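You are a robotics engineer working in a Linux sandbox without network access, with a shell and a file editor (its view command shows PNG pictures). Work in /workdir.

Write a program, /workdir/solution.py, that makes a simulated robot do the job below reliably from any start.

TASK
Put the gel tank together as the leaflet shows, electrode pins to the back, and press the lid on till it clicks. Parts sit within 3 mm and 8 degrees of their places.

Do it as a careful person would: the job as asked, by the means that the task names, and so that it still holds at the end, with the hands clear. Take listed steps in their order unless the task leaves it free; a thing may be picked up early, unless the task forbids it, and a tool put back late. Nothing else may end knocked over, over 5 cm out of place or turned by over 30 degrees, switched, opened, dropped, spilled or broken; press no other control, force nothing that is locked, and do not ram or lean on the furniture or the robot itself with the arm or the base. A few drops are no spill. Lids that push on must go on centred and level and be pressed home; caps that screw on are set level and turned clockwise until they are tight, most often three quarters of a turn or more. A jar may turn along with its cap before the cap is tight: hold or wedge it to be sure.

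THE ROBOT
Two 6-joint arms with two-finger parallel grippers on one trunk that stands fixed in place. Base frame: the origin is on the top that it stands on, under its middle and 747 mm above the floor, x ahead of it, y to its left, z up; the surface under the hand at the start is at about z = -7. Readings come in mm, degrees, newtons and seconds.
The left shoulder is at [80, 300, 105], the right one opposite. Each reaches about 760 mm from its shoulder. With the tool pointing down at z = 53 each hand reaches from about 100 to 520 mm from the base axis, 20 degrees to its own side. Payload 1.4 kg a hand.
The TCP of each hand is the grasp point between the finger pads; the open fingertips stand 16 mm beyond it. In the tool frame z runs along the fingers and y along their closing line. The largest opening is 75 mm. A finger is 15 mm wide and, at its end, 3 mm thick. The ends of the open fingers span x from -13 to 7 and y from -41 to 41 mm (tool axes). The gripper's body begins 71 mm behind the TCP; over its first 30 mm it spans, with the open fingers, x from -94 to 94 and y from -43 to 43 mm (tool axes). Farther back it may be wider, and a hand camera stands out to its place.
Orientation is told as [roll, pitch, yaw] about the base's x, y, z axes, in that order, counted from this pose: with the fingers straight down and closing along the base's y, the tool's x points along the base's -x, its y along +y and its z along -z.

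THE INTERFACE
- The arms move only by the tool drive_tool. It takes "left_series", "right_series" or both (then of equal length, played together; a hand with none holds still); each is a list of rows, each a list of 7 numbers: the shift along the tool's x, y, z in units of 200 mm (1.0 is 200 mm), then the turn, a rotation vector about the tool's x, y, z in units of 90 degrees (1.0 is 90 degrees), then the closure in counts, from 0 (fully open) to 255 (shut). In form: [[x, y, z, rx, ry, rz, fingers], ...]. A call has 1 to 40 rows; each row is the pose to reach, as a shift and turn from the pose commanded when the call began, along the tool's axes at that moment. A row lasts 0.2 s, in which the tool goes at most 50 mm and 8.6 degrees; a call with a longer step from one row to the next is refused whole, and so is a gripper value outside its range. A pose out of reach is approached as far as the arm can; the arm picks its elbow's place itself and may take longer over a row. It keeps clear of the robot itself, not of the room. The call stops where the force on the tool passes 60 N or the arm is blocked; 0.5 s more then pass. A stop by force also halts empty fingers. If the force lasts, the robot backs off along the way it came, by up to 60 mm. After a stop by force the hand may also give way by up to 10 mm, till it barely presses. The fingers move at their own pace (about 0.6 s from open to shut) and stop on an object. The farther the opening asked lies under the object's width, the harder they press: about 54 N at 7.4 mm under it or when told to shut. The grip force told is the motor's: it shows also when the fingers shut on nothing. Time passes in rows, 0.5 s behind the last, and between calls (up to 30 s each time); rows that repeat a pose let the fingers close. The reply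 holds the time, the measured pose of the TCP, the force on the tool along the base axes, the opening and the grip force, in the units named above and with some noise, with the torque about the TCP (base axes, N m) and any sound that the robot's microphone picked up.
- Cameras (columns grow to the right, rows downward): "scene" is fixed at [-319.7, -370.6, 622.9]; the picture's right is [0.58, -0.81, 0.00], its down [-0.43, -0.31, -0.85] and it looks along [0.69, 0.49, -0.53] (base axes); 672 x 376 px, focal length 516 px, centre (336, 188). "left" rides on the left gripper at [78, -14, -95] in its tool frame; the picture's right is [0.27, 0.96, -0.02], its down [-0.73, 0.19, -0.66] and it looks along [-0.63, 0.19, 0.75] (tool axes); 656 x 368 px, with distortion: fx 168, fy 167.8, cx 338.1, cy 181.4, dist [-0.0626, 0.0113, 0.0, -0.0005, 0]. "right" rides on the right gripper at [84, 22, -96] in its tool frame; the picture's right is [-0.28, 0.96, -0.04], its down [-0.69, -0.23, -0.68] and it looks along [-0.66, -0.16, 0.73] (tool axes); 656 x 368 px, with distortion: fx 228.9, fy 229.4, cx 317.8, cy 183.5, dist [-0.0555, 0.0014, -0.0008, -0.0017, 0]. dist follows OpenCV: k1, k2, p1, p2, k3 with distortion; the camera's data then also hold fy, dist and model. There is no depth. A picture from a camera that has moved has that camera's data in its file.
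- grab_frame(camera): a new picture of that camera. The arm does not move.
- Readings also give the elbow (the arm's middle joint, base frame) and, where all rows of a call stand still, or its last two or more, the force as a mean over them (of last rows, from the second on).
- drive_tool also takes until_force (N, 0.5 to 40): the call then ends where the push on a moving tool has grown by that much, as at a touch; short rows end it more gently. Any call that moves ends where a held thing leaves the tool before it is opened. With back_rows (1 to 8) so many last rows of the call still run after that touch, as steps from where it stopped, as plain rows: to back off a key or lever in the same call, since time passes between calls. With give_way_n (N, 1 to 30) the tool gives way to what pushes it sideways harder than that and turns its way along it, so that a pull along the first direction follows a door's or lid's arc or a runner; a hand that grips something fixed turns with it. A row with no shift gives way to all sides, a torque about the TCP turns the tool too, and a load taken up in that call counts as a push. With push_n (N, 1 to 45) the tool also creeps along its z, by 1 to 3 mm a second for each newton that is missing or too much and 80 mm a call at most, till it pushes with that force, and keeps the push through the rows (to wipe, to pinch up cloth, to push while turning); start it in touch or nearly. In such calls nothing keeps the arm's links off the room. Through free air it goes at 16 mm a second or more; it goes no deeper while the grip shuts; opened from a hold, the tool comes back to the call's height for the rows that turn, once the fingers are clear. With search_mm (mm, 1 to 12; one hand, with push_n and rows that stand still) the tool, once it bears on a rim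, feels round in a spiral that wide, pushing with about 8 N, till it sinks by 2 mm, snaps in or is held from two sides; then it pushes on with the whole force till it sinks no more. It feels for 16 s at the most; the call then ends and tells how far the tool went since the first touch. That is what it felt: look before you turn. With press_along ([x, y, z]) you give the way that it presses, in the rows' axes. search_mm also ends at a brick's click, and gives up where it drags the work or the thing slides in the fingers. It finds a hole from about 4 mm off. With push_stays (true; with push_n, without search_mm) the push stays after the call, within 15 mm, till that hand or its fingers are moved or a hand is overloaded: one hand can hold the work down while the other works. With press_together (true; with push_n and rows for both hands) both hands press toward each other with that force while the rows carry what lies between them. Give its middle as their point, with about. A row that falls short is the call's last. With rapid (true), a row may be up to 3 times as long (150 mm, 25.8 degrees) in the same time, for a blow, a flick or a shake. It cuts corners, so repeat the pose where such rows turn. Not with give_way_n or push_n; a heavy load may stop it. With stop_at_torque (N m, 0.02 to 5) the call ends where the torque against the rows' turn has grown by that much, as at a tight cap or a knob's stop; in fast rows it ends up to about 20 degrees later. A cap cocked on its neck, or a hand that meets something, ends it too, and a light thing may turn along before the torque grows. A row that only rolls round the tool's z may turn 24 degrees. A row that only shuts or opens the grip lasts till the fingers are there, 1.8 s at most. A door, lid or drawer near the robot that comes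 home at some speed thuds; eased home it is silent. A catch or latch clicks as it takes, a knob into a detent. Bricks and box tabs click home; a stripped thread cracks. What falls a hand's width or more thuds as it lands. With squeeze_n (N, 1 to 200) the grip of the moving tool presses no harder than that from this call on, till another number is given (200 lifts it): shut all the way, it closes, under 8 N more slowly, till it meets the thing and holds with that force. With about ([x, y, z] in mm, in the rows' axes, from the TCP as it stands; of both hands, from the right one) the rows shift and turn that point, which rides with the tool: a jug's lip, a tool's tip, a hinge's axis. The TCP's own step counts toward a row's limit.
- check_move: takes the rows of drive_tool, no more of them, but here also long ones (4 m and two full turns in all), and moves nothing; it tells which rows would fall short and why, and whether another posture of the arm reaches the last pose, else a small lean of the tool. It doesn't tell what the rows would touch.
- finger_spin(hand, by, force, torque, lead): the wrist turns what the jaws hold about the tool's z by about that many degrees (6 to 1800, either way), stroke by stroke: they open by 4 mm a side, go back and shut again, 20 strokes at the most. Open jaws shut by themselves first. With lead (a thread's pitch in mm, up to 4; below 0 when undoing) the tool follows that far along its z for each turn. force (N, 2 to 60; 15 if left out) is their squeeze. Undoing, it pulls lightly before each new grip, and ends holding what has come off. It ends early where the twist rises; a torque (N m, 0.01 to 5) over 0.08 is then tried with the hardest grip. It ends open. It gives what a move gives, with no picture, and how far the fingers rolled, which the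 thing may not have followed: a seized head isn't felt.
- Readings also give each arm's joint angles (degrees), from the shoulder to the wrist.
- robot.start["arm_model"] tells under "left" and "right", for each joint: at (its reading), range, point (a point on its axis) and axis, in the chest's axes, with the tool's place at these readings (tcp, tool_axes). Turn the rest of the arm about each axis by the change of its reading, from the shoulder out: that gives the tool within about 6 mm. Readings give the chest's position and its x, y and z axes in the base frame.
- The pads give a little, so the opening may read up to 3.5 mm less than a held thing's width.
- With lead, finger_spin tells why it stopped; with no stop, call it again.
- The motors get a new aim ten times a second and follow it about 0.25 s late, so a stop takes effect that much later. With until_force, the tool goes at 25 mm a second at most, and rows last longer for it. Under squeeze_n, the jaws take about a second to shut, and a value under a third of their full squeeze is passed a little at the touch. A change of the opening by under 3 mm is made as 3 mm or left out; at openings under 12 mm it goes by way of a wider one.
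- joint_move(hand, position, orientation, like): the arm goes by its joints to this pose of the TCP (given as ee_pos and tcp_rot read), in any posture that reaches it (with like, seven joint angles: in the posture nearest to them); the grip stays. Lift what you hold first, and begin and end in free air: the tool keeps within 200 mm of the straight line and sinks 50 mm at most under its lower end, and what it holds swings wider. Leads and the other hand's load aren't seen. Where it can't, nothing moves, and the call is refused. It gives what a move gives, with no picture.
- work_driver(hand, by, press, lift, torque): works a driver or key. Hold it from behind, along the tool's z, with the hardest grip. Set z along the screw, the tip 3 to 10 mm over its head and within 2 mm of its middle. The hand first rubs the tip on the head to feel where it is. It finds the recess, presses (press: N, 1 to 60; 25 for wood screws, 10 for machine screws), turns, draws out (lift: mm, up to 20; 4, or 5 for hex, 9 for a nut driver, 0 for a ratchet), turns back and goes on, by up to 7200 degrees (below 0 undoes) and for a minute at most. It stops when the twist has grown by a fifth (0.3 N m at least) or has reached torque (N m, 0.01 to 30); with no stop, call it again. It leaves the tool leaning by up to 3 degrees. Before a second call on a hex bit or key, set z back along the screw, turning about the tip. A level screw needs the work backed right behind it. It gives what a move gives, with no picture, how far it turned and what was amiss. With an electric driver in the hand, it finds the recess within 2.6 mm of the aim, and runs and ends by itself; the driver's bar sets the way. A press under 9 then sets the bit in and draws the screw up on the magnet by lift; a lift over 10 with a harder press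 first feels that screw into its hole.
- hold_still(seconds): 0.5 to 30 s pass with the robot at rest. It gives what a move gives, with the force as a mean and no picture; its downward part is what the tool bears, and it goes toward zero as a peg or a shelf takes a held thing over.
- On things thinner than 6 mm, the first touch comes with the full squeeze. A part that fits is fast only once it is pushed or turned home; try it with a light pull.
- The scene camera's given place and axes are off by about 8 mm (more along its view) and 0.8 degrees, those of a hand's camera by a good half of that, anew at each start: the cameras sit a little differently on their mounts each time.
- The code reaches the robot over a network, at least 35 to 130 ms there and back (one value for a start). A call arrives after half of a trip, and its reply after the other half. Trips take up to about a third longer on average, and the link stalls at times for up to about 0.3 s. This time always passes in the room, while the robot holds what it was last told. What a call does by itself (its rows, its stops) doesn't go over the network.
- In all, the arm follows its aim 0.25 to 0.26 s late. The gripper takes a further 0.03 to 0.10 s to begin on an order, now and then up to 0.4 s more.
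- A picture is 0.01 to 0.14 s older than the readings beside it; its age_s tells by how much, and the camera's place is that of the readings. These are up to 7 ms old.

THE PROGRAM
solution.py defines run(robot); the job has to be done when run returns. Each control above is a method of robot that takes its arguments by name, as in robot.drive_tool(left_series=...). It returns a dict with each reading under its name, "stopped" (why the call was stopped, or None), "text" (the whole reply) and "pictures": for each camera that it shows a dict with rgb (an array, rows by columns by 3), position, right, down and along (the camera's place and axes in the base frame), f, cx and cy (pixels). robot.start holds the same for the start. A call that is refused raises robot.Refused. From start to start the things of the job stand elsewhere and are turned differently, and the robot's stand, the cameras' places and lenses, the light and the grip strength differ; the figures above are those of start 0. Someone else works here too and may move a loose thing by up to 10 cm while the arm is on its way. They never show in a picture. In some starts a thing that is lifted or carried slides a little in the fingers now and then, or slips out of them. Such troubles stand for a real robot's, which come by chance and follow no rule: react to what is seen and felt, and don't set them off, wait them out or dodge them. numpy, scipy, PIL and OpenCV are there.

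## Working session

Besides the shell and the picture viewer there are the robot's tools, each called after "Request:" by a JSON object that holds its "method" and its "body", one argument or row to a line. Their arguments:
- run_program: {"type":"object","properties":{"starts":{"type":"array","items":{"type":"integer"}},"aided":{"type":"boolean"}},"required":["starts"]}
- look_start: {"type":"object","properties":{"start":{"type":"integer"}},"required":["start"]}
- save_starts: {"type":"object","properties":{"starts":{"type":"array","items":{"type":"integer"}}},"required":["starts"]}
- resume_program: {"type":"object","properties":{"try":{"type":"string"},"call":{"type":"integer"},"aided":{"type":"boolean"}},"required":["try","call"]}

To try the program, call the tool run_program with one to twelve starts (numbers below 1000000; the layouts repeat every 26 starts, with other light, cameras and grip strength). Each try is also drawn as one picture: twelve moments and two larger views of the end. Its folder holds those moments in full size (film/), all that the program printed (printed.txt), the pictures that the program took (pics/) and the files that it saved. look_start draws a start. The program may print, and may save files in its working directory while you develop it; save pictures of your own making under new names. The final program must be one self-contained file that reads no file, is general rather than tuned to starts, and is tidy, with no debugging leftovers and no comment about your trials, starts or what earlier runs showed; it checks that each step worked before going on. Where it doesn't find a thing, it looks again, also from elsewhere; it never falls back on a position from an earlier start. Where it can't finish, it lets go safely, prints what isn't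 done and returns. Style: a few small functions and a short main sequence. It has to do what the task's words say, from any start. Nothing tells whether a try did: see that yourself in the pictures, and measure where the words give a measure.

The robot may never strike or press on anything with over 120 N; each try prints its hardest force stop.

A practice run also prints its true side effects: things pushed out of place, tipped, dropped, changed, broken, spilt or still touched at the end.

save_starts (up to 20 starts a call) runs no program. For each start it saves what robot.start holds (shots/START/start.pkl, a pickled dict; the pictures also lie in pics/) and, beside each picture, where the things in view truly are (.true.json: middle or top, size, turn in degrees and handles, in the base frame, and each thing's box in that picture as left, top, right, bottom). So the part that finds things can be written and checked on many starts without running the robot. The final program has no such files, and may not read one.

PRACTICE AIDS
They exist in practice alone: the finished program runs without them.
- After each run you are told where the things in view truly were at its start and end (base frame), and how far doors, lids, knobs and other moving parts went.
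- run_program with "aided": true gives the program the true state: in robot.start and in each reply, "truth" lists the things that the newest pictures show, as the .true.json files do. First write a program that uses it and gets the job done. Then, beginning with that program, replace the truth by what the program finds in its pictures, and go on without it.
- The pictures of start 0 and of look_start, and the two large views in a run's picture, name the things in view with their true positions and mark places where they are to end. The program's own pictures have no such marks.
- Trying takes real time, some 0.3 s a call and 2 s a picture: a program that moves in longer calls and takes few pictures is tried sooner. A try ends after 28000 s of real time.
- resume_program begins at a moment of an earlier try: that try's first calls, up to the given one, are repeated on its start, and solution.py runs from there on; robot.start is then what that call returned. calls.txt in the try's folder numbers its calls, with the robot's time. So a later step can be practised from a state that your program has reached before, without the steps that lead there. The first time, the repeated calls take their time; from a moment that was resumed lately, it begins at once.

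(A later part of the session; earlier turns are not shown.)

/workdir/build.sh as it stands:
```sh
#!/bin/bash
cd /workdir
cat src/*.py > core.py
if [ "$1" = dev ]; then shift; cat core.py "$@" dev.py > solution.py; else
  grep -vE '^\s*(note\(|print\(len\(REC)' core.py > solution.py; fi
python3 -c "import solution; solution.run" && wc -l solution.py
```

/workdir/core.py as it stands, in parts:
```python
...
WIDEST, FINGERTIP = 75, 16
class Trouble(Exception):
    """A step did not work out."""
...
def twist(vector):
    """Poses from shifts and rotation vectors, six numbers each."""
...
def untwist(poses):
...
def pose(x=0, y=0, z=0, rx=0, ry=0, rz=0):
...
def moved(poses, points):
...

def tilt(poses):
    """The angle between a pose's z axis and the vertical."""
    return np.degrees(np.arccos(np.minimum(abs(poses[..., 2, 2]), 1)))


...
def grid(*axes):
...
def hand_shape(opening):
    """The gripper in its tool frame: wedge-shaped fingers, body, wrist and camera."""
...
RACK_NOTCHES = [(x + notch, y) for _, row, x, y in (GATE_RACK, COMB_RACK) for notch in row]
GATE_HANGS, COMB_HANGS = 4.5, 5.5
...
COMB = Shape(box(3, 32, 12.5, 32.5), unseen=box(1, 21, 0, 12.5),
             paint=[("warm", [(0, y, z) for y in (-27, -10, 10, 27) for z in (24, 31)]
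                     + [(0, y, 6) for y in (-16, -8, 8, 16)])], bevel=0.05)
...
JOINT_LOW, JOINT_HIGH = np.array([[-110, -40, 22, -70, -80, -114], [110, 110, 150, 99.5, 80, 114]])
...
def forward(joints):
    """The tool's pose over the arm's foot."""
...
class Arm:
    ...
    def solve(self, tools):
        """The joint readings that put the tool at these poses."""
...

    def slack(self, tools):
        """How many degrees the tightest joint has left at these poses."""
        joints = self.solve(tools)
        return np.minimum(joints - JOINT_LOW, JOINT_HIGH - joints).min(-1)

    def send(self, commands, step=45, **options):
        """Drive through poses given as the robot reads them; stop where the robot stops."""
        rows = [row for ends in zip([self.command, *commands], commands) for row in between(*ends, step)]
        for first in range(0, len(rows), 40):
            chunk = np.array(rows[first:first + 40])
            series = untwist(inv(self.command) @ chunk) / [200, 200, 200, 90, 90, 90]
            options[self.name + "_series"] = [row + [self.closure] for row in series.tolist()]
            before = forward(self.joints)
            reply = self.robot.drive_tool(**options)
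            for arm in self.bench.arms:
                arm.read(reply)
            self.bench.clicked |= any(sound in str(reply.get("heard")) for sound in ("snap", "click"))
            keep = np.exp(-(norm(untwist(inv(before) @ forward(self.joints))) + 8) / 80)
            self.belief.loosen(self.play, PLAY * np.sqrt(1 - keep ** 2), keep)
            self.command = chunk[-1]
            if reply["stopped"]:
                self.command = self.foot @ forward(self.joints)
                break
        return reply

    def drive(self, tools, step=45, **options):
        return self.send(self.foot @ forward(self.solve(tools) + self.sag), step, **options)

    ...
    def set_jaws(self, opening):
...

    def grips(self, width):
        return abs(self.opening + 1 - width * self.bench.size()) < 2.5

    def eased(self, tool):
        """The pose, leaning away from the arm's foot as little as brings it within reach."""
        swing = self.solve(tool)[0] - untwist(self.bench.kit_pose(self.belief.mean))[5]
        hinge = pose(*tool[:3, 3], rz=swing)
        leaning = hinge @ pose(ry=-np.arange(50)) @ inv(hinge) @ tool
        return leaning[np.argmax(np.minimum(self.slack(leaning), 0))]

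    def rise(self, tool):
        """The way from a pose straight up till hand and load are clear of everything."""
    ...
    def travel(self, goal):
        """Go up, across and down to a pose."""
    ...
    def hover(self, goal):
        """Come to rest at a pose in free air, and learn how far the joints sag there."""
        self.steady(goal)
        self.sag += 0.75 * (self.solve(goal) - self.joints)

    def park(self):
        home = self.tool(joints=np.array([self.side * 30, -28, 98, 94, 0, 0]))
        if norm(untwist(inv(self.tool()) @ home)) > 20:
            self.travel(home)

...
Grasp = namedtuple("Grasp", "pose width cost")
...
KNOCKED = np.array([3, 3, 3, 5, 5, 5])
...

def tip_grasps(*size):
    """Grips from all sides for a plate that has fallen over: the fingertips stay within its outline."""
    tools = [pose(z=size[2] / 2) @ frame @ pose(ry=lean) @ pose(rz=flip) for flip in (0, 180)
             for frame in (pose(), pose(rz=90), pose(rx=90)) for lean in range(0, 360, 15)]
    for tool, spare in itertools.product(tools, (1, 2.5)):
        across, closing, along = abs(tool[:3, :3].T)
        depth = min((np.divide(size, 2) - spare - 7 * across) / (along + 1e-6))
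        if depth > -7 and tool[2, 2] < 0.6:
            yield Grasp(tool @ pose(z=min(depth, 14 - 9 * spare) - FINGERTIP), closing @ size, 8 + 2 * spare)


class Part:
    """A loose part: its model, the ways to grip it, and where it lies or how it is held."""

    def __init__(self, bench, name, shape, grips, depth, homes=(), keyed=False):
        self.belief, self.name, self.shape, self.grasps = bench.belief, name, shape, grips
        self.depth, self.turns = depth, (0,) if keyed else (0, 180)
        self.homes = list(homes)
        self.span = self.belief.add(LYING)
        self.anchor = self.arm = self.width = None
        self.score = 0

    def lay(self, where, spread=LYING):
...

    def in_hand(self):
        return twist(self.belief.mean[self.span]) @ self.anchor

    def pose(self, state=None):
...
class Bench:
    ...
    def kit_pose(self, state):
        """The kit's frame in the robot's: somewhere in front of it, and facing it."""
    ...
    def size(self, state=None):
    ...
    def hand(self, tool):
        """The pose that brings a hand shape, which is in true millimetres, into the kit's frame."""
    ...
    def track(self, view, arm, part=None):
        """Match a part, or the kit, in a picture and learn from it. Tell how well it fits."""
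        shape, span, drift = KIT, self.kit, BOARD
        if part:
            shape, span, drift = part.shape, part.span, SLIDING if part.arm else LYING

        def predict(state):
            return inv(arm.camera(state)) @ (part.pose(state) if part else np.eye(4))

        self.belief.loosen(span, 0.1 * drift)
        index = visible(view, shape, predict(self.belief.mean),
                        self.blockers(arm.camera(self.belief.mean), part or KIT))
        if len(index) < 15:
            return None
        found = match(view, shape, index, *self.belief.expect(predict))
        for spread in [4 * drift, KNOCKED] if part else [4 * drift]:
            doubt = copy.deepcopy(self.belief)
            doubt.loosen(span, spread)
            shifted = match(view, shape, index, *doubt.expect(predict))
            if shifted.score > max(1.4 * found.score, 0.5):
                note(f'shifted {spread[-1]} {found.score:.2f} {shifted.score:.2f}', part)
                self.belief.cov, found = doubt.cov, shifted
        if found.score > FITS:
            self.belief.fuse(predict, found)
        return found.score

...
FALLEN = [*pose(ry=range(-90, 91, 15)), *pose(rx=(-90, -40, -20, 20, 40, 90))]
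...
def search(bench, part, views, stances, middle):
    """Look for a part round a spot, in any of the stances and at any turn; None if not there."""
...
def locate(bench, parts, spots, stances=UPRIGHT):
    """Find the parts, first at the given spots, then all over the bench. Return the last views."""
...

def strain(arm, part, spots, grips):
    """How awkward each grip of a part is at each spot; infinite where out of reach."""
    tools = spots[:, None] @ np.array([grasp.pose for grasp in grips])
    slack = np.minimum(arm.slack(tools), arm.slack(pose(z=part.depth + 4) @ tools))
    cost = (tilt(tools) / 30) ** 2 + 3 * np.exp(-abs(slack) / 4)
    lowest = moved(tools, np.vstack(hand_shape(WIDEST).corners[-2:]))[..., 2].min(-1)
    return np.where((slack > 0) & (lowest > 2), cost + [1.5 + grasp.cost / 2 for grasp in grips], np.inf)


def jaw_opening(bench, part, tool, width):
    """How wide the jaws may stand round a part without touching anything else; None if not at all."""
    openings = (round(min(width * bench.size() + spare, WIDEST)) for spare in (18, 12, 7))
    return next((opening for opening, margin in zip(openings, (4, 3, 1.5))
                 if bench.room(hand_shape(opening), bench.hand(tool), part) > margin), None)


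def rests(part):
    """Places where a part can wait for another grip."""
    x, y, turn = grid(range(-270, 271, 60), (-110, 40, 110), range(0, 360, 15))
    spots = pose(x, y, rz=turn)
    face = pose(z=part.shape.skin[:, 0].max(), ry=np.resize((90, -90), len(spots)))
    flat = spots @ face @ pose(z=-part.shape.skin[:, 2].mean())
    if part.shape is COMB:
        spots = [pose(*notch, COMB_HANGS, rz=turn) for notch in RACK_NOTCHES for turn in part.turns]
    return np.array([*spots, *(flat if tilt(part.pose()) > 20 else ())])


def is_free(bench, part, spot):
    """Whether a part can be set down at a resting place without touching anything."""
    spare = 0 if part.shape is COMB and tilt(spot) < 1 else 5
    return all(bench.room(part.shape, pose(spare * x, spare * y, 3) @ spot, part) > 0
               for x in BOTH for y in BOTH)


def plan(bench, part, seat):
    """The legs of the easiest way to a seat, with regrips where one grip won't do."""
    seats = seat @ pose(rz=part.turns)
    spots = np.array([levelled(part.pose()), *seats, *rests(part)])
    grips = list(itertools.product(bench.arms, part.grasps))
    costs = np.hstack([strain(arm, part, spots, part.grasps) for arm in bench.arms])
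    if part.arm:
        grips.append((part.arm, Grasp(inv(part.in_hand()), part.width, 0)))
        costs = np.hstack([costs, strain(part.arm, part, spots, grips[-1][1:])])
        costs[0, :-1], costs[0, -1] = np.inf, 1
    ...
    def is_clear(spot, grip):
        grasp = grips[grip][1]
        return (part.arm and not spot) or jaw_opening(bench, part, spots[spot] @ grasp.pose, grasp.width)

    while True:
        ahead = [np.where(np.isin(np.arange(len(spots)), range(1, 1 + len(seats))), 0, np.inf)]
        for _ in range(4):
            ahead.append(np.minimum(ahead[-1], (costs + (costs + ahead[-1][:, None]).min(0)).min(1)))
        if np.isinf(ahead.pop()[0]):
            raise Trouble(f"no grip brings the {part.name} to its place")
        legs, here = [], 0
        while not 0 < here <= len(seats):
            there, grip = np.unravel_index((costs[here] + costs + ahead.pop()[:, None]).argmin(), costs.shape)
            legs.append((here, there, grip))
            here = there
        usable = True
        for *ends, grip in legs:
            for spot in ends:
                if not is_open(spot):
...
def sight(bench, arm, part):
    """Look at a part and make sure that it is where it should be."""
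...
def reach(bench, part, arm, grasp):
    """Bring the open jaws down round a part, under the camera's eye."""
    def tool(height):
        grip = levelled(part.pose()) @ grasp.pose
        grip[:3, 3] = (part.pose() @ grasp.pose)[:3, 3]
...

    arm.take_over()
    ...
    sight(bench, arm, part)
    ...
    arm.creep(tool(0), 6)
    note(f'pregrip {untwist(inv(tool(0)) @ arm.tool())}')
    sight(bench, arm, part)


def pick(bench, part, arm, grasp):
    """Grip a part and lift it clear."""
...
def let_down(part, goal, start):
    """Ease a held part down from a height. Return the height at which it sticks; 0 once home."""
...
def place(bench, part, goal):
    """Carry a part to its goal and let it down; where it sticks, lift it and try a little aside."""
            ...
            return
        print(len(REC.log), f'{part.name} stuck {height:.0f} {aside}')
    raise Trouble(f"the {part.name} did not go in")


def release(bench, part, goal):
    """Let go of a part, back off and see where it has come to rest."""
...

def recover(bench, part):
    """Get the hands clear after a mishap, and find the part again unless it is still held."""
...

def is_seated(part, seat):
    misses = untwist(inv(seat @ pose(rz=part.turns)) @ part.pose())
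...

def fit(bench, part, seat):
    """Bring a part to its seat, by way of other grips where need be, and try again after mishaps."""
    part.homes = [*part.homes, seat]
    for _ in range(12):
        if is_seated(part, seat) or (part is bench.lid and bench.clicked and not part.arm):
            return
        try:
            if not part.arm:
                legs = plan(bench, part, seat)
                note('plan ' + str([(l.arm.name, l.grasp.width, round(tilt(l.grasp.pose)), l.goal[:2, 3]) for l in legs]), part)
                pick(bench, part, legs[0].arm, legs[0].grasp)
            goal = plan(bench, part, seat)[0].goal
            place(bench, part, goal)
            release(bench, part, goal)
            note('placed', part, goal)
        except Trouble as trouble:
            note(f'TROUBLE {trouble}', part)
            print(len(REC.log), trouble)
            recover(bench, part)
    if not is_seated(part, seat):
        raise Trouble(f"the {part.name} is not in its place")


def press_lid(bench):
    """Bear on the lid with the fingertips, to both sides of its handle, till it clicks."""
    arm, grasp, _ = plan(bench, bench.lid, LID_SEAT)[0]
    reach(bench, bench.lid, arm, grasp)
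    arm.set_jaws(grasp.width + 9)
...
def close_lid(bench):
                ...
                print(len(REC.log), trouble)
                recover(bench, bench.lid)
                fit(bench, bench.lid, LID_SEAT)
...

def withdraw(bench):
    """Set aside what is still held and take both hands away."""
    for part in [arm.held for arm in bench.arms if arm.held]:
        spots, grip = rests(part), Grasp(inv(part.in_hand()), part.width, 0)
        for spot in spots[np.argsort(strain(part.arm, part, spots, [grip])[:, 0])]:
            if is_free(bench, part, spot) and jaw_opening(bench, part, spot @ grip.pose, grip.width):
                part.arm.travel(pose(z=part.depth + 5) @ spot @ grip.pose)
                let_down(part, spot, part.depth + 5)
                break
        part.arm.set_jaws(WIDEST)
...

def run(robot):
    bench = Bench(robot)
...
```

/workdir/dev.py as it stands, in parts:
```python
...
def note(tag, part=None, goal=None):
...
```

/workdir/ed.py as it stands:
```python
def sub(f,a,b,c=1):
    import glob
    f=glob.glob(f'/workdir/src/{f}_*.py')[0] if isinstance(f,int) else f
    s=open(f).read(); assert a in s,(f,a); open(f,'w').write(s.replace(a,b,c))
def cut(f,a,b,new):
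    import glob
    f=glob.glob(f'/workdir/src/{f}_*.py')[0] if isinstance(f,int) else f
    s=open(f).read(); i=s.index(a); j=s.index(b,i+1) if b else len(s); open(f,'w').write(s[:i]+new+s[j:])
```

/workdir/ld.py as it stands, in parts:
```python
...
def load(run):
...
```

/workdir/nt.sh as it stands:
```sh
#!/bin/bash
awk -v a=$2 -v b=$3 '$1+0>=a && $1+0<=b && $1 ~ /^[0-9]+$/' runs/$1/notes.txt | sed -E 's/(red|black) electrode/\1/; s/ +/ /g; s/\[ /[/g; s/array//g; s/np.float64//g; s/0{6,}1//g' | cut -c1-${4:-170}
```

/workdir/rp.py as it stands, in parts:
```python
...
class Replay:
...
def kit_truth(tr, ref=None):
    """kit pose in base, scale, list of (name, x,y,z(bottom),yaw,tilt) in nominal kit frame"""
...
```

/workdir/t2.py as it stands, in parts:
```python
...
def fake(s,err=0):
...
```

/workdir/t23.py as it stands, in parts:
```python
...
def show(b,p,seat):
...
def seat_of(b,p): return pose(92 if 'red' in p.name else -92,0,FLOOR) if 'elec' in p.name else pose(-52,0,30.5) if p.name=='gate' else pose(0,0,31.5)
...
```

```bash
cd /workdir && python3 - <<'EOF'
from rp import *
for s,nm,calls in ((7,'orange',(985,991,996,1001,1046,1180,1400,1700)),(15,'gate',(432,438,445))):
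    R=Replay(f'018_start{s}')
    N={int(l.split()[0]):l for l in open(R.dir+'/notes.txt') if ' sight ' in l}
    for i in calls:
        while R.log[i-1][0]!='grab_frame': i+=1
        T=[np.array(t[1:]).round(1) for t in kit_truth(R.log[i-1][2]['truth'],R.start['truth'])[2] if nm in t[0] and abs(t[1])<100]
        r=R.log[i-2][2]
        print(s,i,T,N[i].split(' at ')[1].split(' op')[0],r['left_joint angles' if s==7 else 'right_joint angles'])
print(R.start['arm_model']['left']['range'])
EOF
./nt.sh 018_start7 1696 1703 130; cat runs/018_*/notes.txt | grep pregrip | sed -E 's/.*\[//; s/\]//' | awk '{printf "%.0f\n", sqrt($1*$1+$2*$2+$3*$3)}' | sort -n | uniq -c | tr '\n' ' '
```

```text
7 985 [array([25.5,  0.1, 57.9,  0. ,  0. ])] [26.0 -1.0 58.1  0.1  0.0  0.3] [54.5, 38.6, 0.0, 60.7, 55.1, 74.4, -42.6]
7 991 [array([24.4,  1. , 57.9,  0. ,  1. ])] [25.7  0.5 58.3  0.2 -0.1  0.2] [54.3, 38.8, 0.0, 60.3, 55.4, 74.5, -42.8]
7 996 [array([24.4,  1. , 57.9,  1. ,  0. ])] [25.1  0.3 58.1 -0.1 -0.2  0.5] [54.2, 38.8, 0.0, 60.3, 55.5, 74.3, -42.6]
7 1001 [array([25.3,  2.1, 54.9,  0. ,  1. ])] [26.6  1.6 54.6 -0.1  0.1  0.1] [54.2, 39.7, 0.0, 59.5, 55.7, 74.4, -42.9]
7 1047 [array([23.9, -3.2, 53.9,  0. ,  1. ])] [25.6 -3.7 54.1  0.2  0.1  0.3] [54.8, 38.4, 0.0, 61.8, 54.7, 74.9, -42.4]
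7 1181 [array([24.6, -1.1, 53.9,  0. ,  1. ])] [26.9 -1.7 53.5 -0.2  0.4  0.4] [54.6, 40.0, 0.0, 59.0, 56.6, 74.7, -42.6]
7 1404 [array([26.5,  0.2, 47.8,  0. ,  1. ])] [28.3 -0.3 47.3 -0.5 -0.2  0.2] [54.3, 40.7, 0.0, 59.3, 55.8, 73.9, -43.0]
7 1700 [array([25.9, -2.9, 47.8,  0. ,  1. ])] [25.9 -4.2 48.2 -0.1  0.1  0.3] [54.6, 39.4, 0.0, 61.4, 54.5, 74.0, -42.7]
15 432 [array([ -55.9,   -3. ,   96.9, -170. ,    1. ])] [-50.6  -1.7  96.6  -1.3  -0.9   0.2] [51.5, -0.5, 0.0, 110.5, 37.1, 116.1, 33.6]
15 438 [array([ -58. ,   -1. ,   58.2, -170. ,    1. ])] [-52.7  -0.5  57.6   0.3  -0.3   0.2] [51.6, 0.7, 0.0, 119.1, 26.1, 116.7, 33.6]
15 445 [array([ -58.1,    0. ,   42.9, -170. ,    1. ])] [-52.2   0.5  43.1  -0.2  -0.0   0.3] [51.3, 1.6, 0.0, 121.4, 22.7, 116.0, 33.4]
[[-148.0, 173.0], [-88.0, 118.0], [0.0, 0.0], [2.0, 175.0], [-88.0, 88.0], [2.0, 178.0], [-118.0, 118.0]]
1696 down 9 creep comb sc 0.68 at [3.6 2.6 13.2 0.6 -0.6 0.0] op 62.3 F [3.0 -3.5 1.0] hand [1.0 -0.0 0.8 0.1 -1.2 -0.9]
1697 down 1 creep comb sc 0.68 at [4.5 2.6 12.1 1.1 -1.2 -0.1] op 62.3 F [0.7 -1.8 5.4] hand [1.0 -0.0 0.8 0.1 -1.2 -0.9]
1698 down 1 steady comb sc 0.68 at [3.6 2.8 11.9 1.2 -1.3 -0.0] op 62.3 F [-2.2 3.1 2.0] hand [1.0 -0.0 0.8 0.1 -1.2 -0.9]
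1700 sight k0.64 comb sc 0.65 at [25.9 -4.2 48.2 -0.1 0.1 0.3] op 62.3 F [1.0 -2.1 0.8] hand [1.0 -0.0 0.9 0.1 -1.2 -0.9]
1701 down 9 creep comb sc 0.65 at [2.7 1.1 13.0 0.5 -0.7 -0.1] op 62.3 F [-0.7 1.6 0.4] hand [1.0 -0.0 0.9 0.1 -1.2 -0.9]
1702 down 1 creep comb sc 0.65 at [5.8 3.1 11.8 1.1 -1.7 -0.2] op 62.3 F [0.0 -0.8 3.0] hand [1.0 -0.0 0.9 0.1 -1.2 -0.9]
1703 down 1 steady comb sc 0.65 at [5.8 3.0 11.7 1.1 -1.9 -0.3] op 62.3 F [-1.7 2.8 1.1] hand [1.0 -0.0 0.9 0.1 -1.2 -0.9]
      9 0      89 1      19 2       5 3       5 4       1 5       3 6       1 8       1 10       2 11       1 14       1 22       2 23       1 24       1 35       1 37       1 47       1 86       1 236       1 292       1 399       1 411       1 459       1 479       1 532       1 537       1 795 
```

```bash
cd /workdir && ls runs/018_start7/film/ && python3 - <<'EOF'
import cv2,glob
F=sorted(glob.glob('/workdir/runs/018_start7/film/*'))
im=cv2.imread(F[8]); print(im.shape); cv2.imwrite('/workdir/v/a.png',cv2.resize(im,None,fx=1200/im.shape[1],fy=1200/im.shape[1],interpolation=cv2.INTER_CUBIC))
EOF
```

```text
00_0s.png
01_85s.png
02_224s.png
03_450s.png
04_866s.png
05_1187s.png
06_1528s.png
07_2111s.png
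08_2878s.png
09_3537s.png
10_4128s.png
11_4759s.png
(400, 640, 3)
```

View /workdir/v/a.png

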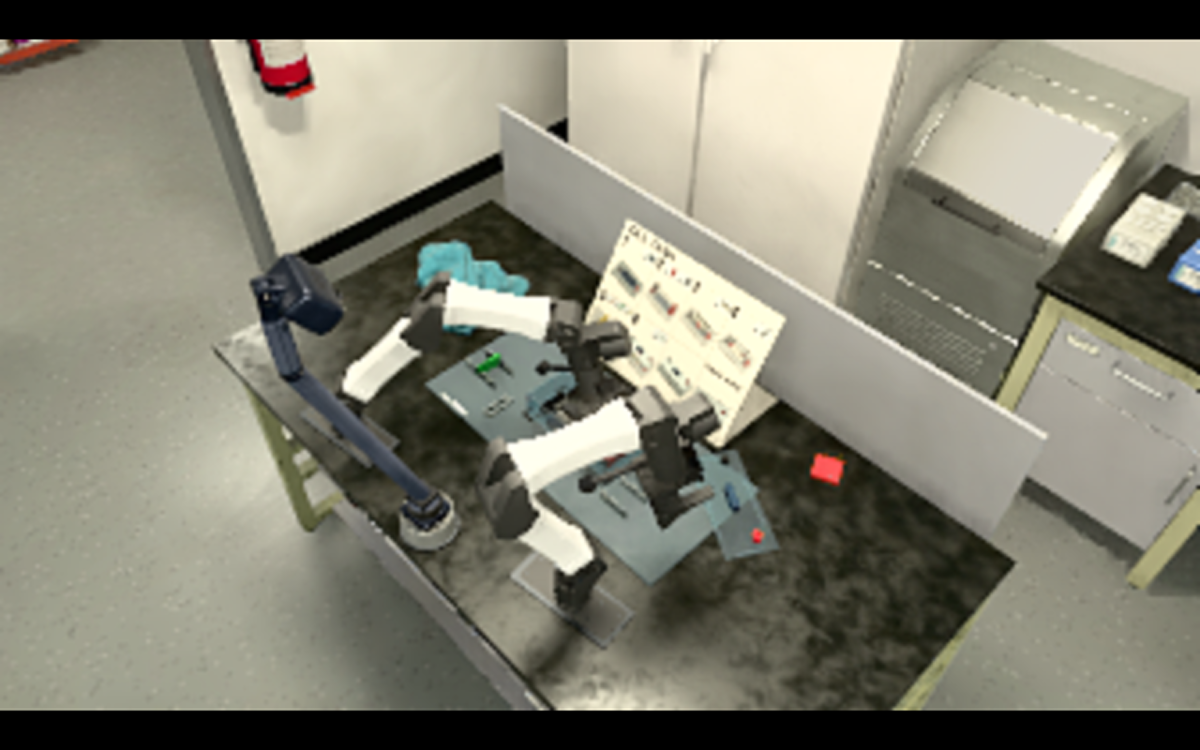

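```bash
cd /workdir && python3 - <<'EOF'
from ed import *
# arm: clip, resync, easing
sub(3,'''    def slack(self, tools):
        """How many degrees the tightest joint has left at these poses."""
        joints = self.solve(tools)
        return np.minimum(joints - JOINT_LOW, JOINT_HIGH - joints).min(-1)
''','''    def slack(self, tools, among=slice(None)):
        """How many degrees the tightest joint has left at these poses."""
        joints = self.solve(tools)
        return np.minimum(joints - JOINT_LOW, JOINT_HIGH - joints)[..., among].min(-1)
''')
sub(3,'''            self.command = chunk[-1]
            if reply["stopped"]:
                self.command = self.foot @ forward(self.joints)
                break
        return reply
''','''            self.command, reached = chunk[-1], self.foot @ forward(self.joints)
            short = "out of reach" in reply["text"] and apart(self.command, reached) > 4
            if reply["stopped"] or short:
                self.command = reached
                return dict(reply, stopped=reply["stopped"] or "out of reach")
        return reply
''')
sub(3,'''keep = np.exp(-(norm(untwist(inv(before) @ forward(self.joints))) + 8) / 80)''','''keep = np.exp(-(apart(before, forward(self.joints)) + 8) / 80)''')
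sub(3,'''        return self.send(self.foot @ forward(self.solve(tools) + self.sag), step, **options)''','''        joints = np.clip(self.solve(tools) + self.sag, JOINT_LOW - 2.5, JOINT_HIGH + 2.5)
        return self.send(self.foot @ forward(joints), step)''')
sub(3,'def drive(self, tools, step=45, **options):','def drive(self, tools, step=45):')
sub(3,'def send(self, commands, step=45, **options):','def send(self, commands, step=45):')
sub(3,'''            options[self.name + "_series"] = [row + [self.closure] for row in series.tolist()]
            before = forward(self.joints)
            reply = self.robot.drive_tool(**options)
''','''            before = forward(self.joints)
            reply = self.robot.drive_tool(
                **{self.name + "_series": [row + [self.closure] for row in series.tolist()]})
''')
sub(3,'''        leaning = hinge @ pose(ry=-np.arange(50)) @ inv(hinge) @ tool
        return leaning[np.argmax(np.minimum(self.slack(leaning), 0))]''','''        leans = np.arange(50)
        leaning = hinge @ pose(ry=-leans) @ inv(hinge) @ tool
        return leaning[np.argmax(np.minimum(self.slack(leaning, slice(1, 4)), 0) - leans / 20)]''')
sub(3,'self.sag += 0.75 * (self.solve(goal) - self.joints)','self.sag = np.clip(self.sag + 0.75 * (self.solve(goal) - self.joints), -1.5, 1.5)')
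sub(3,'if norm(untwist(inv(self.tool()) @ home)) > 20:','if apart(self.tool(), home) > 20:')
sub(1,'''def tilt(poses):''','''def apart(one, other):
    """How far two poses differ, counting a degree as a millimetre."""
    return norm(untwist(inv(one) @ other), axis=-1)


def tilt(poses):''')
# tracking
sub(4,'for spread in [4 * drift, KNOCKED] if part else [4 * drift]:','for spread in [4 * drift, KNOCKED] if part and found.score < 0.45 else [4 * drift]:')
sub(4,'''    def in_hand(self):''','''    def shun(self, failed):
        """Make a grip that did not work, and those like it, less welcome."""
        self.grasps = [grasp._replace(cost=grasp.cost + 6 * (apart(grasp.pose, failed.pose) < 20))
                       for grasp in self.grasps]

    def in_hand(self):''')
cut(4,'def tip_grasps','class Part:','''def tip_grasps(*size):
    """Grips from all sides for a plate that has fallen over: the fingertips stay within its outline."""
    frames = pose(z=size[2] * 0.65, rz=(0, 90)).tolist() + [pose(z=size[2] / 2, rx=90)]
    for frame, lean, flip, spare in itertools.product(frames, range(0, 360, 15), (0, 180), (1, 2.5)):
        tool = frame @ pose(ry=lean) @ pose(rz=flip)
        across, closing, along = abs(tool[:3, :3].T)
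        depth = min((np.divide(size, 2) - spare - 7 * across) / (along + 1e-6))
        if depth > -7 and tool[2, 2] < 0.6:
            yield Grasp(tool @ pose(z=min(depth, 8 - 3 * spare) - FINGERTIP), closing @ size, 8 + 2 * spare)


''')
sub(4,"frames = pose(z=size[2] * 0.65, rz=(0, 90)).tolist() + [pose(z=size[2] / 2, rx=90)]","frames = [*pose(z=size[2] * 0.65, rz=(0, 90)), pose(z=size[2] / 2, rx=90)]")
# planning
cut(6,'def strain','def rests','''def strain(arm, part, spots, grips):
    """How awkward each grip of a part is at each spot. It is infinite where out of reach, and
    where wrist or camera would meet the board or the robot."""
    tools = spots[:, None] @ np.array([grasp.pose for grasp in grips])
    slack = np.minimum(arm.slack(tools), arm.slack(pose(z=part.depth + 4) @ tools))
    cost = (tilt(tools) / 30) ** 2 + 3 * np.exp(-abs(slack) / 4)
    bulk = np.insert(np.vstack(hand_shape(WIDEST).corners[-2:]), 3, 1, axis=1).T
    ahead = arm.bench.kit_pose(arm.belief.mean)[0] @ tools @ bulk
    usable = (slack > 0) & ((tools[..., 2, :] @ bulk).min(-1) > 2) & (ahead.min(-1) > 85)
    return np.where(usable, cost + [1.5 + grasp.cost / 2 for grasp in grips], np.inf)


def jaw_opening(bench, part, tool, width):
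    """How wide the jaws may stand round a part without touching anything else; None if not at all."""
    def room(opening):
        return bench.room(hand_shape(opening), bench.hand(tool), part)

    *openings, shut = (round(min(width * bench.size() + spare, WIDEST)) for spare in (18, 12, 7, 0))
    return next((opening for opening, margin in zip(openings, (4, 3, part.margin))
                 if room(opening) > margin), None) if room(shut) > part.margin - 0.5 else None


''')
sub(4,'        self.score = 0\n','        self.score, self.margin = 0, 1.5\n')
sub(6,'''        if np.isinf(ahead.pop()[0]):
''','''        if np.isinf(ahead.pop()[0]):
            part.margin = max(part.margin - 1.5, -1.5)
''')
# handling
sub(7,'''    note(f'pregrip {untwist(inv(tool(0)) @ arm.tool())}')
    sight(bench, arm, part)
''','''    note(f'pregrip {untwist(inv(tool(0)) @ arm.tool())}')
    sight(bench, arm, part)
    if norm((arm.tool() - tool(0))[:3, 3]) > 8:
        raise Trouble(f"the jaws did not get round the {part.name}")
''')
sub(3,'''    def grips(self, width):
        return abs(self.opening + 1 - width * self.bench.size()) < 2.5''','''    def grips(self, width):
        return -3.5 < self.opening - width * self.bench.size() < 4''')
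cut(7,'def recover','def is_seated','''def set_aside(bench, part):
    """Put a held part down wherever there is room for it, and forget its place."""
    arm, grip = part.arm, Grasp(inv(part.in_hand()), part.width, 0)
    lifts = np.repeat([0, 8, 20], len(rests(part)))
    spots = pose(z=lifts) @ np.tile(rests(part), (3, 1, 1))
    costs = strain(arm, part, spots, [grip])[:, 0] + lifts
    for spot in spots[np.argsort(costs)[:np.isfinite(costs).sum()]]:
        if is_free(bench, part, spot) and jaw_opening(bench, part, spot @ grip.pose, grip.width):
            arm.travel(pose(z=part.depth + 8) @ spot @ grip.pose)
            arm.hover(pose(z=part.depth + 5) @ spot @ grip.pose)
            let_down(part, spot, part.depth + 5)
            break
    arm.set_jaws(min(arm.opening + 10, WIDEST))
    part.lay(part.pose())


def back_off(bench):
    """Raise both hands, and open the empty ones."""
    for arm in bench.arms:
        if arm.held and not arm.grips(arm.held.width):
            arm.held.lay(arm.held.pose())
        if not arm.held:
            arm.set_jaws(min(arm.opening + 4, WIDEST))
        arm.drive(arm.rise(arm.tool()), 15)
        if not arm.held:
            arm.set_jaws(WIDEST)


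def recover(bench, part, let_go):
    """Get clear after a mishap, and find the part again unless it stays in the hand."""
    back_off(bench)
    if part.arm and let_go:
        with contextlib.suppress(Trouble):
            set_aside(bench, part)
        back_off(bench)
    if not part.arm:
        last = part.pose()[:2, 3]
        part.lay(None)
        locate(bench, [part], [last], FALLEN)
        note('refound', part)


''')
cut(7,'def fit(','def press_lid','''def fit(bench, part, seat):
    """Bring a part to its seat, by way of other grips where need be, and try again after mishaps."""
    part.homes, mishaps = [*part.homes, seat], 0
    for _ in range(14):
        if is_seated(part, seat) or (part is bench.lid and bench.clicked and not part.arm):
            return
        try:
            if not part.arm:
                legs = plan(bench, part, seat)
                note('plan ' + str([(l.arm.name, round(l.grasp.width), round(tilt(l.grasp.pose)), l.goal[:2, 3]) for l in legs]), part)
                part.tried, mishaps = legs[0].grasp, 0
                pick(bench, part, legs[0].arm, legs[0].grasp)
            goal = plan(bench, part, seat)[0].goal
            place(bench, part, goal)
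            release(bench, part, goal)
            note('placed', part, goal)
        except Trouble as trouble:
            note(f'TROUBLE {trouble}', part)
            print(len(REC.log), str(trouble)[:70])
            mishaps += 1
            part.shun()
            recover(bench, part, let_go=mishaps > 1)
    if not is_seated(part, seat):
        raise Trouble(f"the {part.name} is not in its place")


''')
sub(4,'''    def shun(self, failed):
        """Make a grip that did not work, and those like it, less welcome."""
        self.grasps = [grasp._replace(cost=grasp.cost + 6 * (apart(grasp.pose, failed.pose) < 20))
                       for grasp in self.grasps]
''','''    def shun(self):
        """Make the grip that was tried last, and those like it, less welcome."""
        if self.tried:
            self.grasps = [grasp._replace(cost=grasp.cost + 4 * (apart(grasp.pose, self.tried.pose) < 20))
                           for grasp in self.grasps]
''')
sub(4,'self.anchor = self.arm = self.width = None','self.anchor = self.arm = self.width = self.tried = None')
sub(7,'recover(bench, bench.lid)','recover(bench, bench.lid, let_go=False)')
cut(7,'def withdraw','def run(','''def withdraw(bench):
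    """Set aside what is still held and take both hands away."""
    for arm in bench.arms:
        if arm.held:
            set_aside(bench, arm.held)
        arm.park()


''')
sub(7,"        print(len(REC.log), f'{part.name} stuck {height:.0f} {aside}')","        note(f'stuck {height:.0f} {aside}')")
EOF
./build.sh dev
cat > t24.py <<'EOF'
"""plans for all fallen poses seen so far, on the layout's true bench"""
import re
from t2 import *
from t23 import show, seat_of
C=[]
for d in sorted(glob.glob('runs/01[89]_*')+glob.glob('runs/02*')):
    s=int(d.split('start')[1])%26; prev=False
    for l in open(d+'/notes.txt'):
        if 'DROP' in l: prev=True
        if 'refound' in l and prev:
            prev=False; C.append((s,l.split('refound ')[1].split(' sc')[0],twist(np.array(re.search(r'at \[(.*?)\]',l)[1].split(),float))))
for f in glob.glob('v/017*.found.pkl'):
    for k,w in pickle.load(open(f,'rb')).items():
        if w is not None and norm(w[:2,3])>70: C.append((int(re.search(r'start(\d+)',f)[1]),['black electrode','red electrode',0,'comb','comb','comb',0,'gate'][k],w))
C=[c for c in C if tilt(c[2])>8]
for j,(s,name,w) in enumerate(C):
    if j%2!=int(sys.argv[1]): continue
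    b,K=fake(s); p=min((p for p in b.parts if p.name==name),key=lambda p:0 if p.anchor is None else norm(p.pose()[:3,3]-w[:3,3])); p.lay(w)
    for k in range(3):
        r=show(b,p,seat_of(b,p))
        if 'NONE' not in r: break
    print(s,name[:5],w[:3,3].round(),w[2,:3].round(1),k,r,flush=True)
EOF
export OMP_NUM_THREADS=1 OPENBLAS_NUM_THREADS=1; timeout 550 python3 t24.py 0 > v/o1.txt & timeout 550 python3 t24.py 1 > v/o2.txt; wait; cat v/o1.txt v/o2.txt | sed -E 's/ +/ /g; s/\. / /g'
```

```text
1464 solution.py
13 red e [-142 -108 6.] [1 0 0.1] 0 r w56 c10 T8/0 ->[229 -99.]F + r w56 c10 T45/45 ->[ 90 -110.] + r w11 c0 T5/5 ->[92 0.] 5s
15 red e [154 128 14.] [ 1 0.2 -0.2] 2 NONE 4s
18 red e [-164 -112 6.] [ 1 -0 -0.] 0 l w56 c10 T1/0 ->[-311 -99.]F + l w56 c10 T45/45 ->[-150 -110.] + r w11 c0 T0/0 ->[92 0.] 6s
18 gate [125 -63 0.] [ 0.7 -0 0.7] 0 r w64 c2 T25/20 ->[210 40.] + r w6 c0 T10/10 ->[-52 0.] 3s
20 gate [150 -61 5.] [-0.2 -0 1 ] 0 r w6 c0 T12/5 ->[-52 0.] 1s
21 gate [157 -58 12.] [ 0 -0.2 1 ] 0 r w6 c0 T14/0 ->[-52 0.] 1s
4 black [194 48 28.] [-0 -1 0.] 0 r w11 c13 T45/45 ->[ 90 -110.] + r w11 c0 T5/5 ->[-92 0.] 2s
7 red e [-143 -104 6.] [ 1 0 -0.] 0 l w56 c10 T15/15 ->[-311 -99.]F + l w56 c10 T45/45 ->[-150 -110.] + r w11 c0 T0/0 ->[92 0.] 8s
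7 gate [145 -58 18.] [ 0.1 -0.2 1 ] 0 r w6 c0 T19/5 ->[-52 0.] 1s
9 red e [160 79 2.] [-0.7 -0 0.7] 0 r w56 c10 T3/45 ->[ 270 -110.] + r w11 c0 T0/0 ->[92 0.] 10s
9 gate [145 -52 0.] [0.7 0 0.7] 2 r w64 c13 T1/45 ->[210 40.] + r w6 c0 T5/5 ->[-52 0.] 5s
20 black [138 94 13.] [1 0.3 0 ] 0 r w56 c10 T1/15 ->[-120 -140.]F + l w56 c10 T0/0 ->[-229 -99.]F + l w56 c10 T45/45 ->[-270 40.] + l w11 c0 T10/10 ->[-92 0.] 12s
9 gate [157 -63 12.] [0 0.3 1 ] 0 r w6 c0 T5/10 ->[-52 0.] 1s
7 black [80 84 5.] [-1 -0 0.] 0 r w56 c10 T0/0 ->[ -48 -110.]F + l w56 c10 T0/0 ->[-228 -110.]F + l w56 c10 T45/45 ->[-210 -110.] + l w11 c0 T10/10 ->[-92 0.] 17s
7 comb [-211 -23 4.] [-1 -0.1 0.3] 0 l w64 c10 T16/0 ->[-254 -110.]F + l w64 c10 T45/45 ->[0 0.] 2s
18 red e [-94 -82 6.] [ 1 -0 0.] 0 l w56 c10 T1/0 ->[-311 -99.]F + l w56 c10 T45/45 ->[-150 -110.] + r w11 c0 T0/0 ->[92 0.] 8s
18 gate [157 -62 12.] [0 0.2 1 ] 0 r w6 c0 T2/10 ->[-52 0.] 1s
13 black [ 25 -134 -1.] [-0.7 -0.2 0.7] 2 NONE 3s
15 gate [149 -81 21.] [-0 -0.9 0.5] 0 r w6 c0 T19/40 ->[-52 0.] 2s
18 black [131 119 4.] [-1 0 0.] 0 r w56 c13 T1/0 ->[ -51 -147.]F + l w56 c10 T0/0 ->[-228 -110.]F + l w56 c10 T45/45 ->[-210 -110.] + l w11 c0 T5/5 ->[-92 0.] 13s
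20 red e [-153 -110 16.] [ 1 -0.1 0 ] 0 l w56 c10 T9/15 ->[-229 -99.]F + l w56 c10 T45/45 ->[ 90 -110.] + r w56 c0 T0/0 ->[92 0.] 9s
21 black [-176 -89 19.] [-1 0.1 -0.2] 0 l w56 c10 T12/0 ->[-228 -110.]F + l w56 c10 T45/45 ->[ -90 -110.] + r w11 c0 T5/5 ->[-92 0.] 7s
4 red e [-180 23 5.] [-0.9 -0 0.5] 0 l w56 c10 T31/30 ->[-210 -110.] + r w11 c0 T0/0 ->[92 0.] 5s
4 gate [172 -61 9.] [-0.5 -0 0.9] 0 r w6 c1 T40/30 ->[-52 0.] 11s
7 black [175 68 26.] [0 1 0.3] 2 NONE 2s
7 comb [-265 -30 20.] [-0.7 0 0.7] 0 l w64 c10 T0/45 ->[0 0.] 8s
9 black [-158 -99 6.] [-1 -0 0.] 0 l w56 c13 T30/30 ->[-127 -131.]F + l w56 c10 T0/0 ->[-228 -110.]F + l w56 c10 T45/45 ->[-210 -110.] + l w11 c0 T10/10 ->[-92 0.] 12s
20 red e [-171 -94 19.] [ 1 -0 -0.2] 0 l w56 c10 T21/15 ->[-311 -99.]F + l w56 c10 T45/45 ->[ 90 -110.] + r w56 c0 T0/0 ->[92 0.] 10s
9 black [-174 -46 10.] [ 0.1 -0.3 0.9] 0 l w11 c0 T9/15 ->[-92 0.] 2s
9 comb [-211 -36 9.] [-0.5 0.3 0.8] 0 l w6 c0 T32/30 ->[0 0.] 1s
7 gate [137 -58 0.] [-0.4 0 0.9] 0 l w6 c1 T38/30 ->[-52 0.] 12s
4 red e [-200 -34 28.] [ 0 -1 0.] 2 NONE 9s
18 black [115 107 5.] [-1 0 0.] 0 r w56 c10 T31/30 ->[-228 -110.]F + l w56 c10 T45/45 ->[-210 -110.] + l w11 c0 T5/5 ->[-92 0.] 9s
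15 red e [157 81 3.] [-0.7 -0 0.7] 0 r w56 c10 T3/45 ->[150 40.] + r w56 c0 T0/0 ->[92 0.] 14s
```

```bash
cd /workdir && python3 - <<'EOF'
from ed import *
cut(6,'def jaw_opening','def is_free','''def jaw_opening(bench, part, tool, width, least=1.5):
    """How wide the jaws may stand round a part without touching anything else; None if not at all."""
    def room(opening):
        return bench.room(hand_shape(opening), bench.hand(tool), part)

    *openings, shut = (round(min(width * bench.size() + spare, WIDEST)) for spare in (18, 12, 7, 0))
    if room(shut) < least - 0.5:
        return None
    return next((opening for opening, margin in zip(openings, (4, 3, least)) if room(opening) > margin), None)


def rests(part):
    """Places where a part can wait for another grip: upright, or on the side that it has fallen on."""
    x, y, turn = grid(range(-270, 271, 60), (-110, 40, 110), range(0, 360, 15))
    spots, up = pose(x, y, rz=turn), part.pose()[2, :3]
    notches = [pose(*notch, COMB_HANGS, rz=turn) for notch in RACK_NOTCHES for turn in part.turns]
    side = pose(0, 0, 0, *np.cross(90 * np.trunc(up / abs(up).max()), [0, 0, 1]))
    skin = moved(side, part.shape.skin)
    fallen = spots @ pose(*-skin[:, :2].mean(0), -skin[:, 2].min()) @ side if tilt(side) else []
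    return np.array([*(notches if part.shape is COMB else spots), *fallen])


''')
sub(6,'''            part.margin = max(part.margin - 1.5, -1.5)
''','''            if least > 0:
                return plan(bench, part, seat, -least)
''')
sub(6,'''def plan(bench, part, seat):
    """The legs of the easiest way to a seat, with regrips where one grip won't do."""''','''def plan(bench, part, seat, least=1.5):
    """The legs of the easiest way to a seat, with regrips where one grip won't do. The fingers
    keep the least distance from other things, and graze them only if there is no other way."""''')
sub(6,'spots[spot] @ grasp.pose, grasp.width)','spots[spot] @ grasp.pose, grasp.width, least)')
sub(4,'self.score, self.margin = 0, 1.5','self.score = 0')
EOF
./build.sh dev
export OMP_NUM_THREADS=1 OPENBLAS_NUM_THREADS=1; (timeout 550 python3 t24.py 0 ; timeout 300 python3 t24.py 1) > v/o1.txt & timeout 570 python3 t2.py 0 26 1 > v/o2.txt; wait; grep -E 'NONE|\[0?\.? +-?1\. ' v/o1.txt | sed -E 's/ +/ /g; s/\. / /g'; cat v/o2.txt | sed -E 's/ +/ /g; s/\[.*\]//; s/s[0-9-]+\/[0-9-]+//g'
```

```text
1467 solution.py
15 red e [154 128 14.] [ 1 0.2 -0.2] 2 NONE 7s
18 red e [-164 -112 6.] [ 1 -0 -0.] 0 l w56 c10 T1/0 ->[-228 -117.]F + l w56 c10 T45/45 ->[-150 -110.] + r w11 c0 T0/0 ->[92 0.] 7s
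7 red e [-143 -104 6.] [ 1 0 -0.] 0 l w56 c10 T15/15 ->[-309 -93.]F + l w56 c10 T45/45 ->[-150 -110.] + r w11 c0 T0/0 ->[92 0.] 11s
18 red e [-94 -82 6.] [ 1 -0 0.] 0 l w56 c10 T1/0 ->[-228 -117.]F + l w56 c10 T45/45 ->[-150 -110.] + r w11 c0 T0/0 ->[92 0.] 10s
13 black [ 25 -134 -1.] [-0.7 -0.2 0.7] 2 NONE 6s
20 red e [-153 -110 16.] [ 1 -0.1 0 ] 0 l w56 c10 T9/15 ->[-228 -117.]F + l w56 c10 T45/45 ->[ 90 -110.] + r w56 c0 T0/0 ->[92 0.] 11s
7 black [175 68 26.] [0 1 0.3] 0 r w11 c10 T3/15 ->[ 168 -110.]F + r w11 c0 T45/45 ->[ -90 -110.] + l w11 c0 T10/10 ->[-92 0.] 6s
20 red e [-171 -94 19.] [ 1 -0 -0.2] 0 l w56 c10 T21/15 ->[-309 -93.]F + l w56 c10 T45/45 ->[ 90 -110.] + r w56 c0 T0/0 ->[92 0.] 14s
0  lw56L20 lw56L10 lw4L5 lw6L5 lw6L5 lw6L0 lw6L5 lw6L5 rw55L0+lw55L10 t7
1  - rw11L5 lw56L5 rw6L15 rw6L5 lw6L5 lw6L10 lw6L10 rw14L15 t5
2  rw56L10 rw56L10 lw56L25 rw6L5 rw6L0 rw6L15 lw6L30 rw6L30 rw55L5 t6
3  rw11L0 rw56L0 lw56L25 rw6L5 rw6L0 rw6L10 rw6L10 rw6L20 rw55L0 t5
4  rw56L10 rw11L10 lw56L15 rw6L5 rw6L5 lw6L15 lw6L20 lw6L30 rw55L10 t5
5  lw11L0+rw11L5 rw56L0 lw56L25 rw6L5 rw6L0 rw6L15 rw6L20 rw64L25 rw14L10 t5
6  lw11L5 rw11L5 lw56L10 rw6L10 rw6L5 lw6L10 lw6L15 lw6L15 rw55L15 t5
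7  rw56L10 rw11L5 lw56L15 rw6L5 rw6L5 lw6L15 lw6L15 lw6L25 rw55L10 t5
8  rw56L10 rw11L0 lw56L15 rw6L30 rw6L0 lw6L15 lw6L15 lw6L20 rw55L10 t17
9  lw11L5 rw56L0 lw56L15 rw6L5 rw6L5 lw6L15 lw6L20 lw6L25 rw55L10 t5
10  lw11L0+lw11L0 rw56L0 lw56L5 rw6L10 rw6L5 lw6L5 lw6L10 lw6L15 rw55L10 t6
11  lw11L0 rw56L0 lw56L5 lw6L35+lw6L5 rw6L5 lw6L5 lw6L5 lw6L10 rw55L10 t22
12  rw56L10 rw11L10 lw56L25 rw6L5 rw6L0 lw6L25 lw6L30 lw6L35 rw55L0+rw55L5 t7
13  rw56L10 - lw56L10 rw6L10 rw6L5 lw6L10 lw6L10 lw6L15 rw55L10 t4
14  rw11L0 rw56L0 lw56L25 rw6L5 rw6L0 rw6L20 lw6L30 lw6L35 rw55L0+rw55L5 t6
15  rw11L0 rw56L0 lw56L15 rw6L5 rw6L5 lw6L15 lw6L20 lw6L30 rw55L10 t5
16  lw11L5 rw11L5 lw56L10 rw6L5 rw6L0 lw6L10 lw6L10 lw6L15 rw55L5 t5
17  rw56L15 lw11L0+rw11L5 lw56L5 rw6L15 rw64L0 lw6L5 lw6L5 lw6L10 rw55L15 t11
18  rw56L10 rw11L5 lw56L10 rw6L10 rw6L5 lw6L10 lw6L15 lw6L15 rw55L10 t5
19  lw11L0+lw11L5 rw56L0 lw56L10 rw6L5 rw6L5 lw6L15 lw6L20 lw6L25 rw55L5 t5
20  rw56L10 rw11L5 lw56L15 rw6L10 rw6L5 lw6L10 lw6L15 lw6L25 rw14L10 t5
21  rw11L0 rw56L0 lw56L20 rw6L5 rw6L0 rw6L10 rw6L10 rw6L5 rw55L5 t5
22  lw11L5 rw11L10 lw56L10 rw6L15 rw6L5 lw6L10 lw6L10 lw6L15 rw55L15 t5
23  rw11L10+lw11L5 - lw56L5 rw6L20 rw6L10 lw6L5 lw6L10 lw6L10 rw55L20 t5
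24  lw56L10 rw56L0 lw56L10 rw6L15 rw6L5 lw6L5 lw6L10 lw6L10 rw55L15 t5
25  rw11L10+lw11L5 lw11L0+rw11L5 lw56L5 lw6L20 rw6L10 lw6L5 lw6L5 lw6L10 rw55L20 t7
```

```bash
cd /workdir
./build.sh dev
```

```text
1467 solution.py
```

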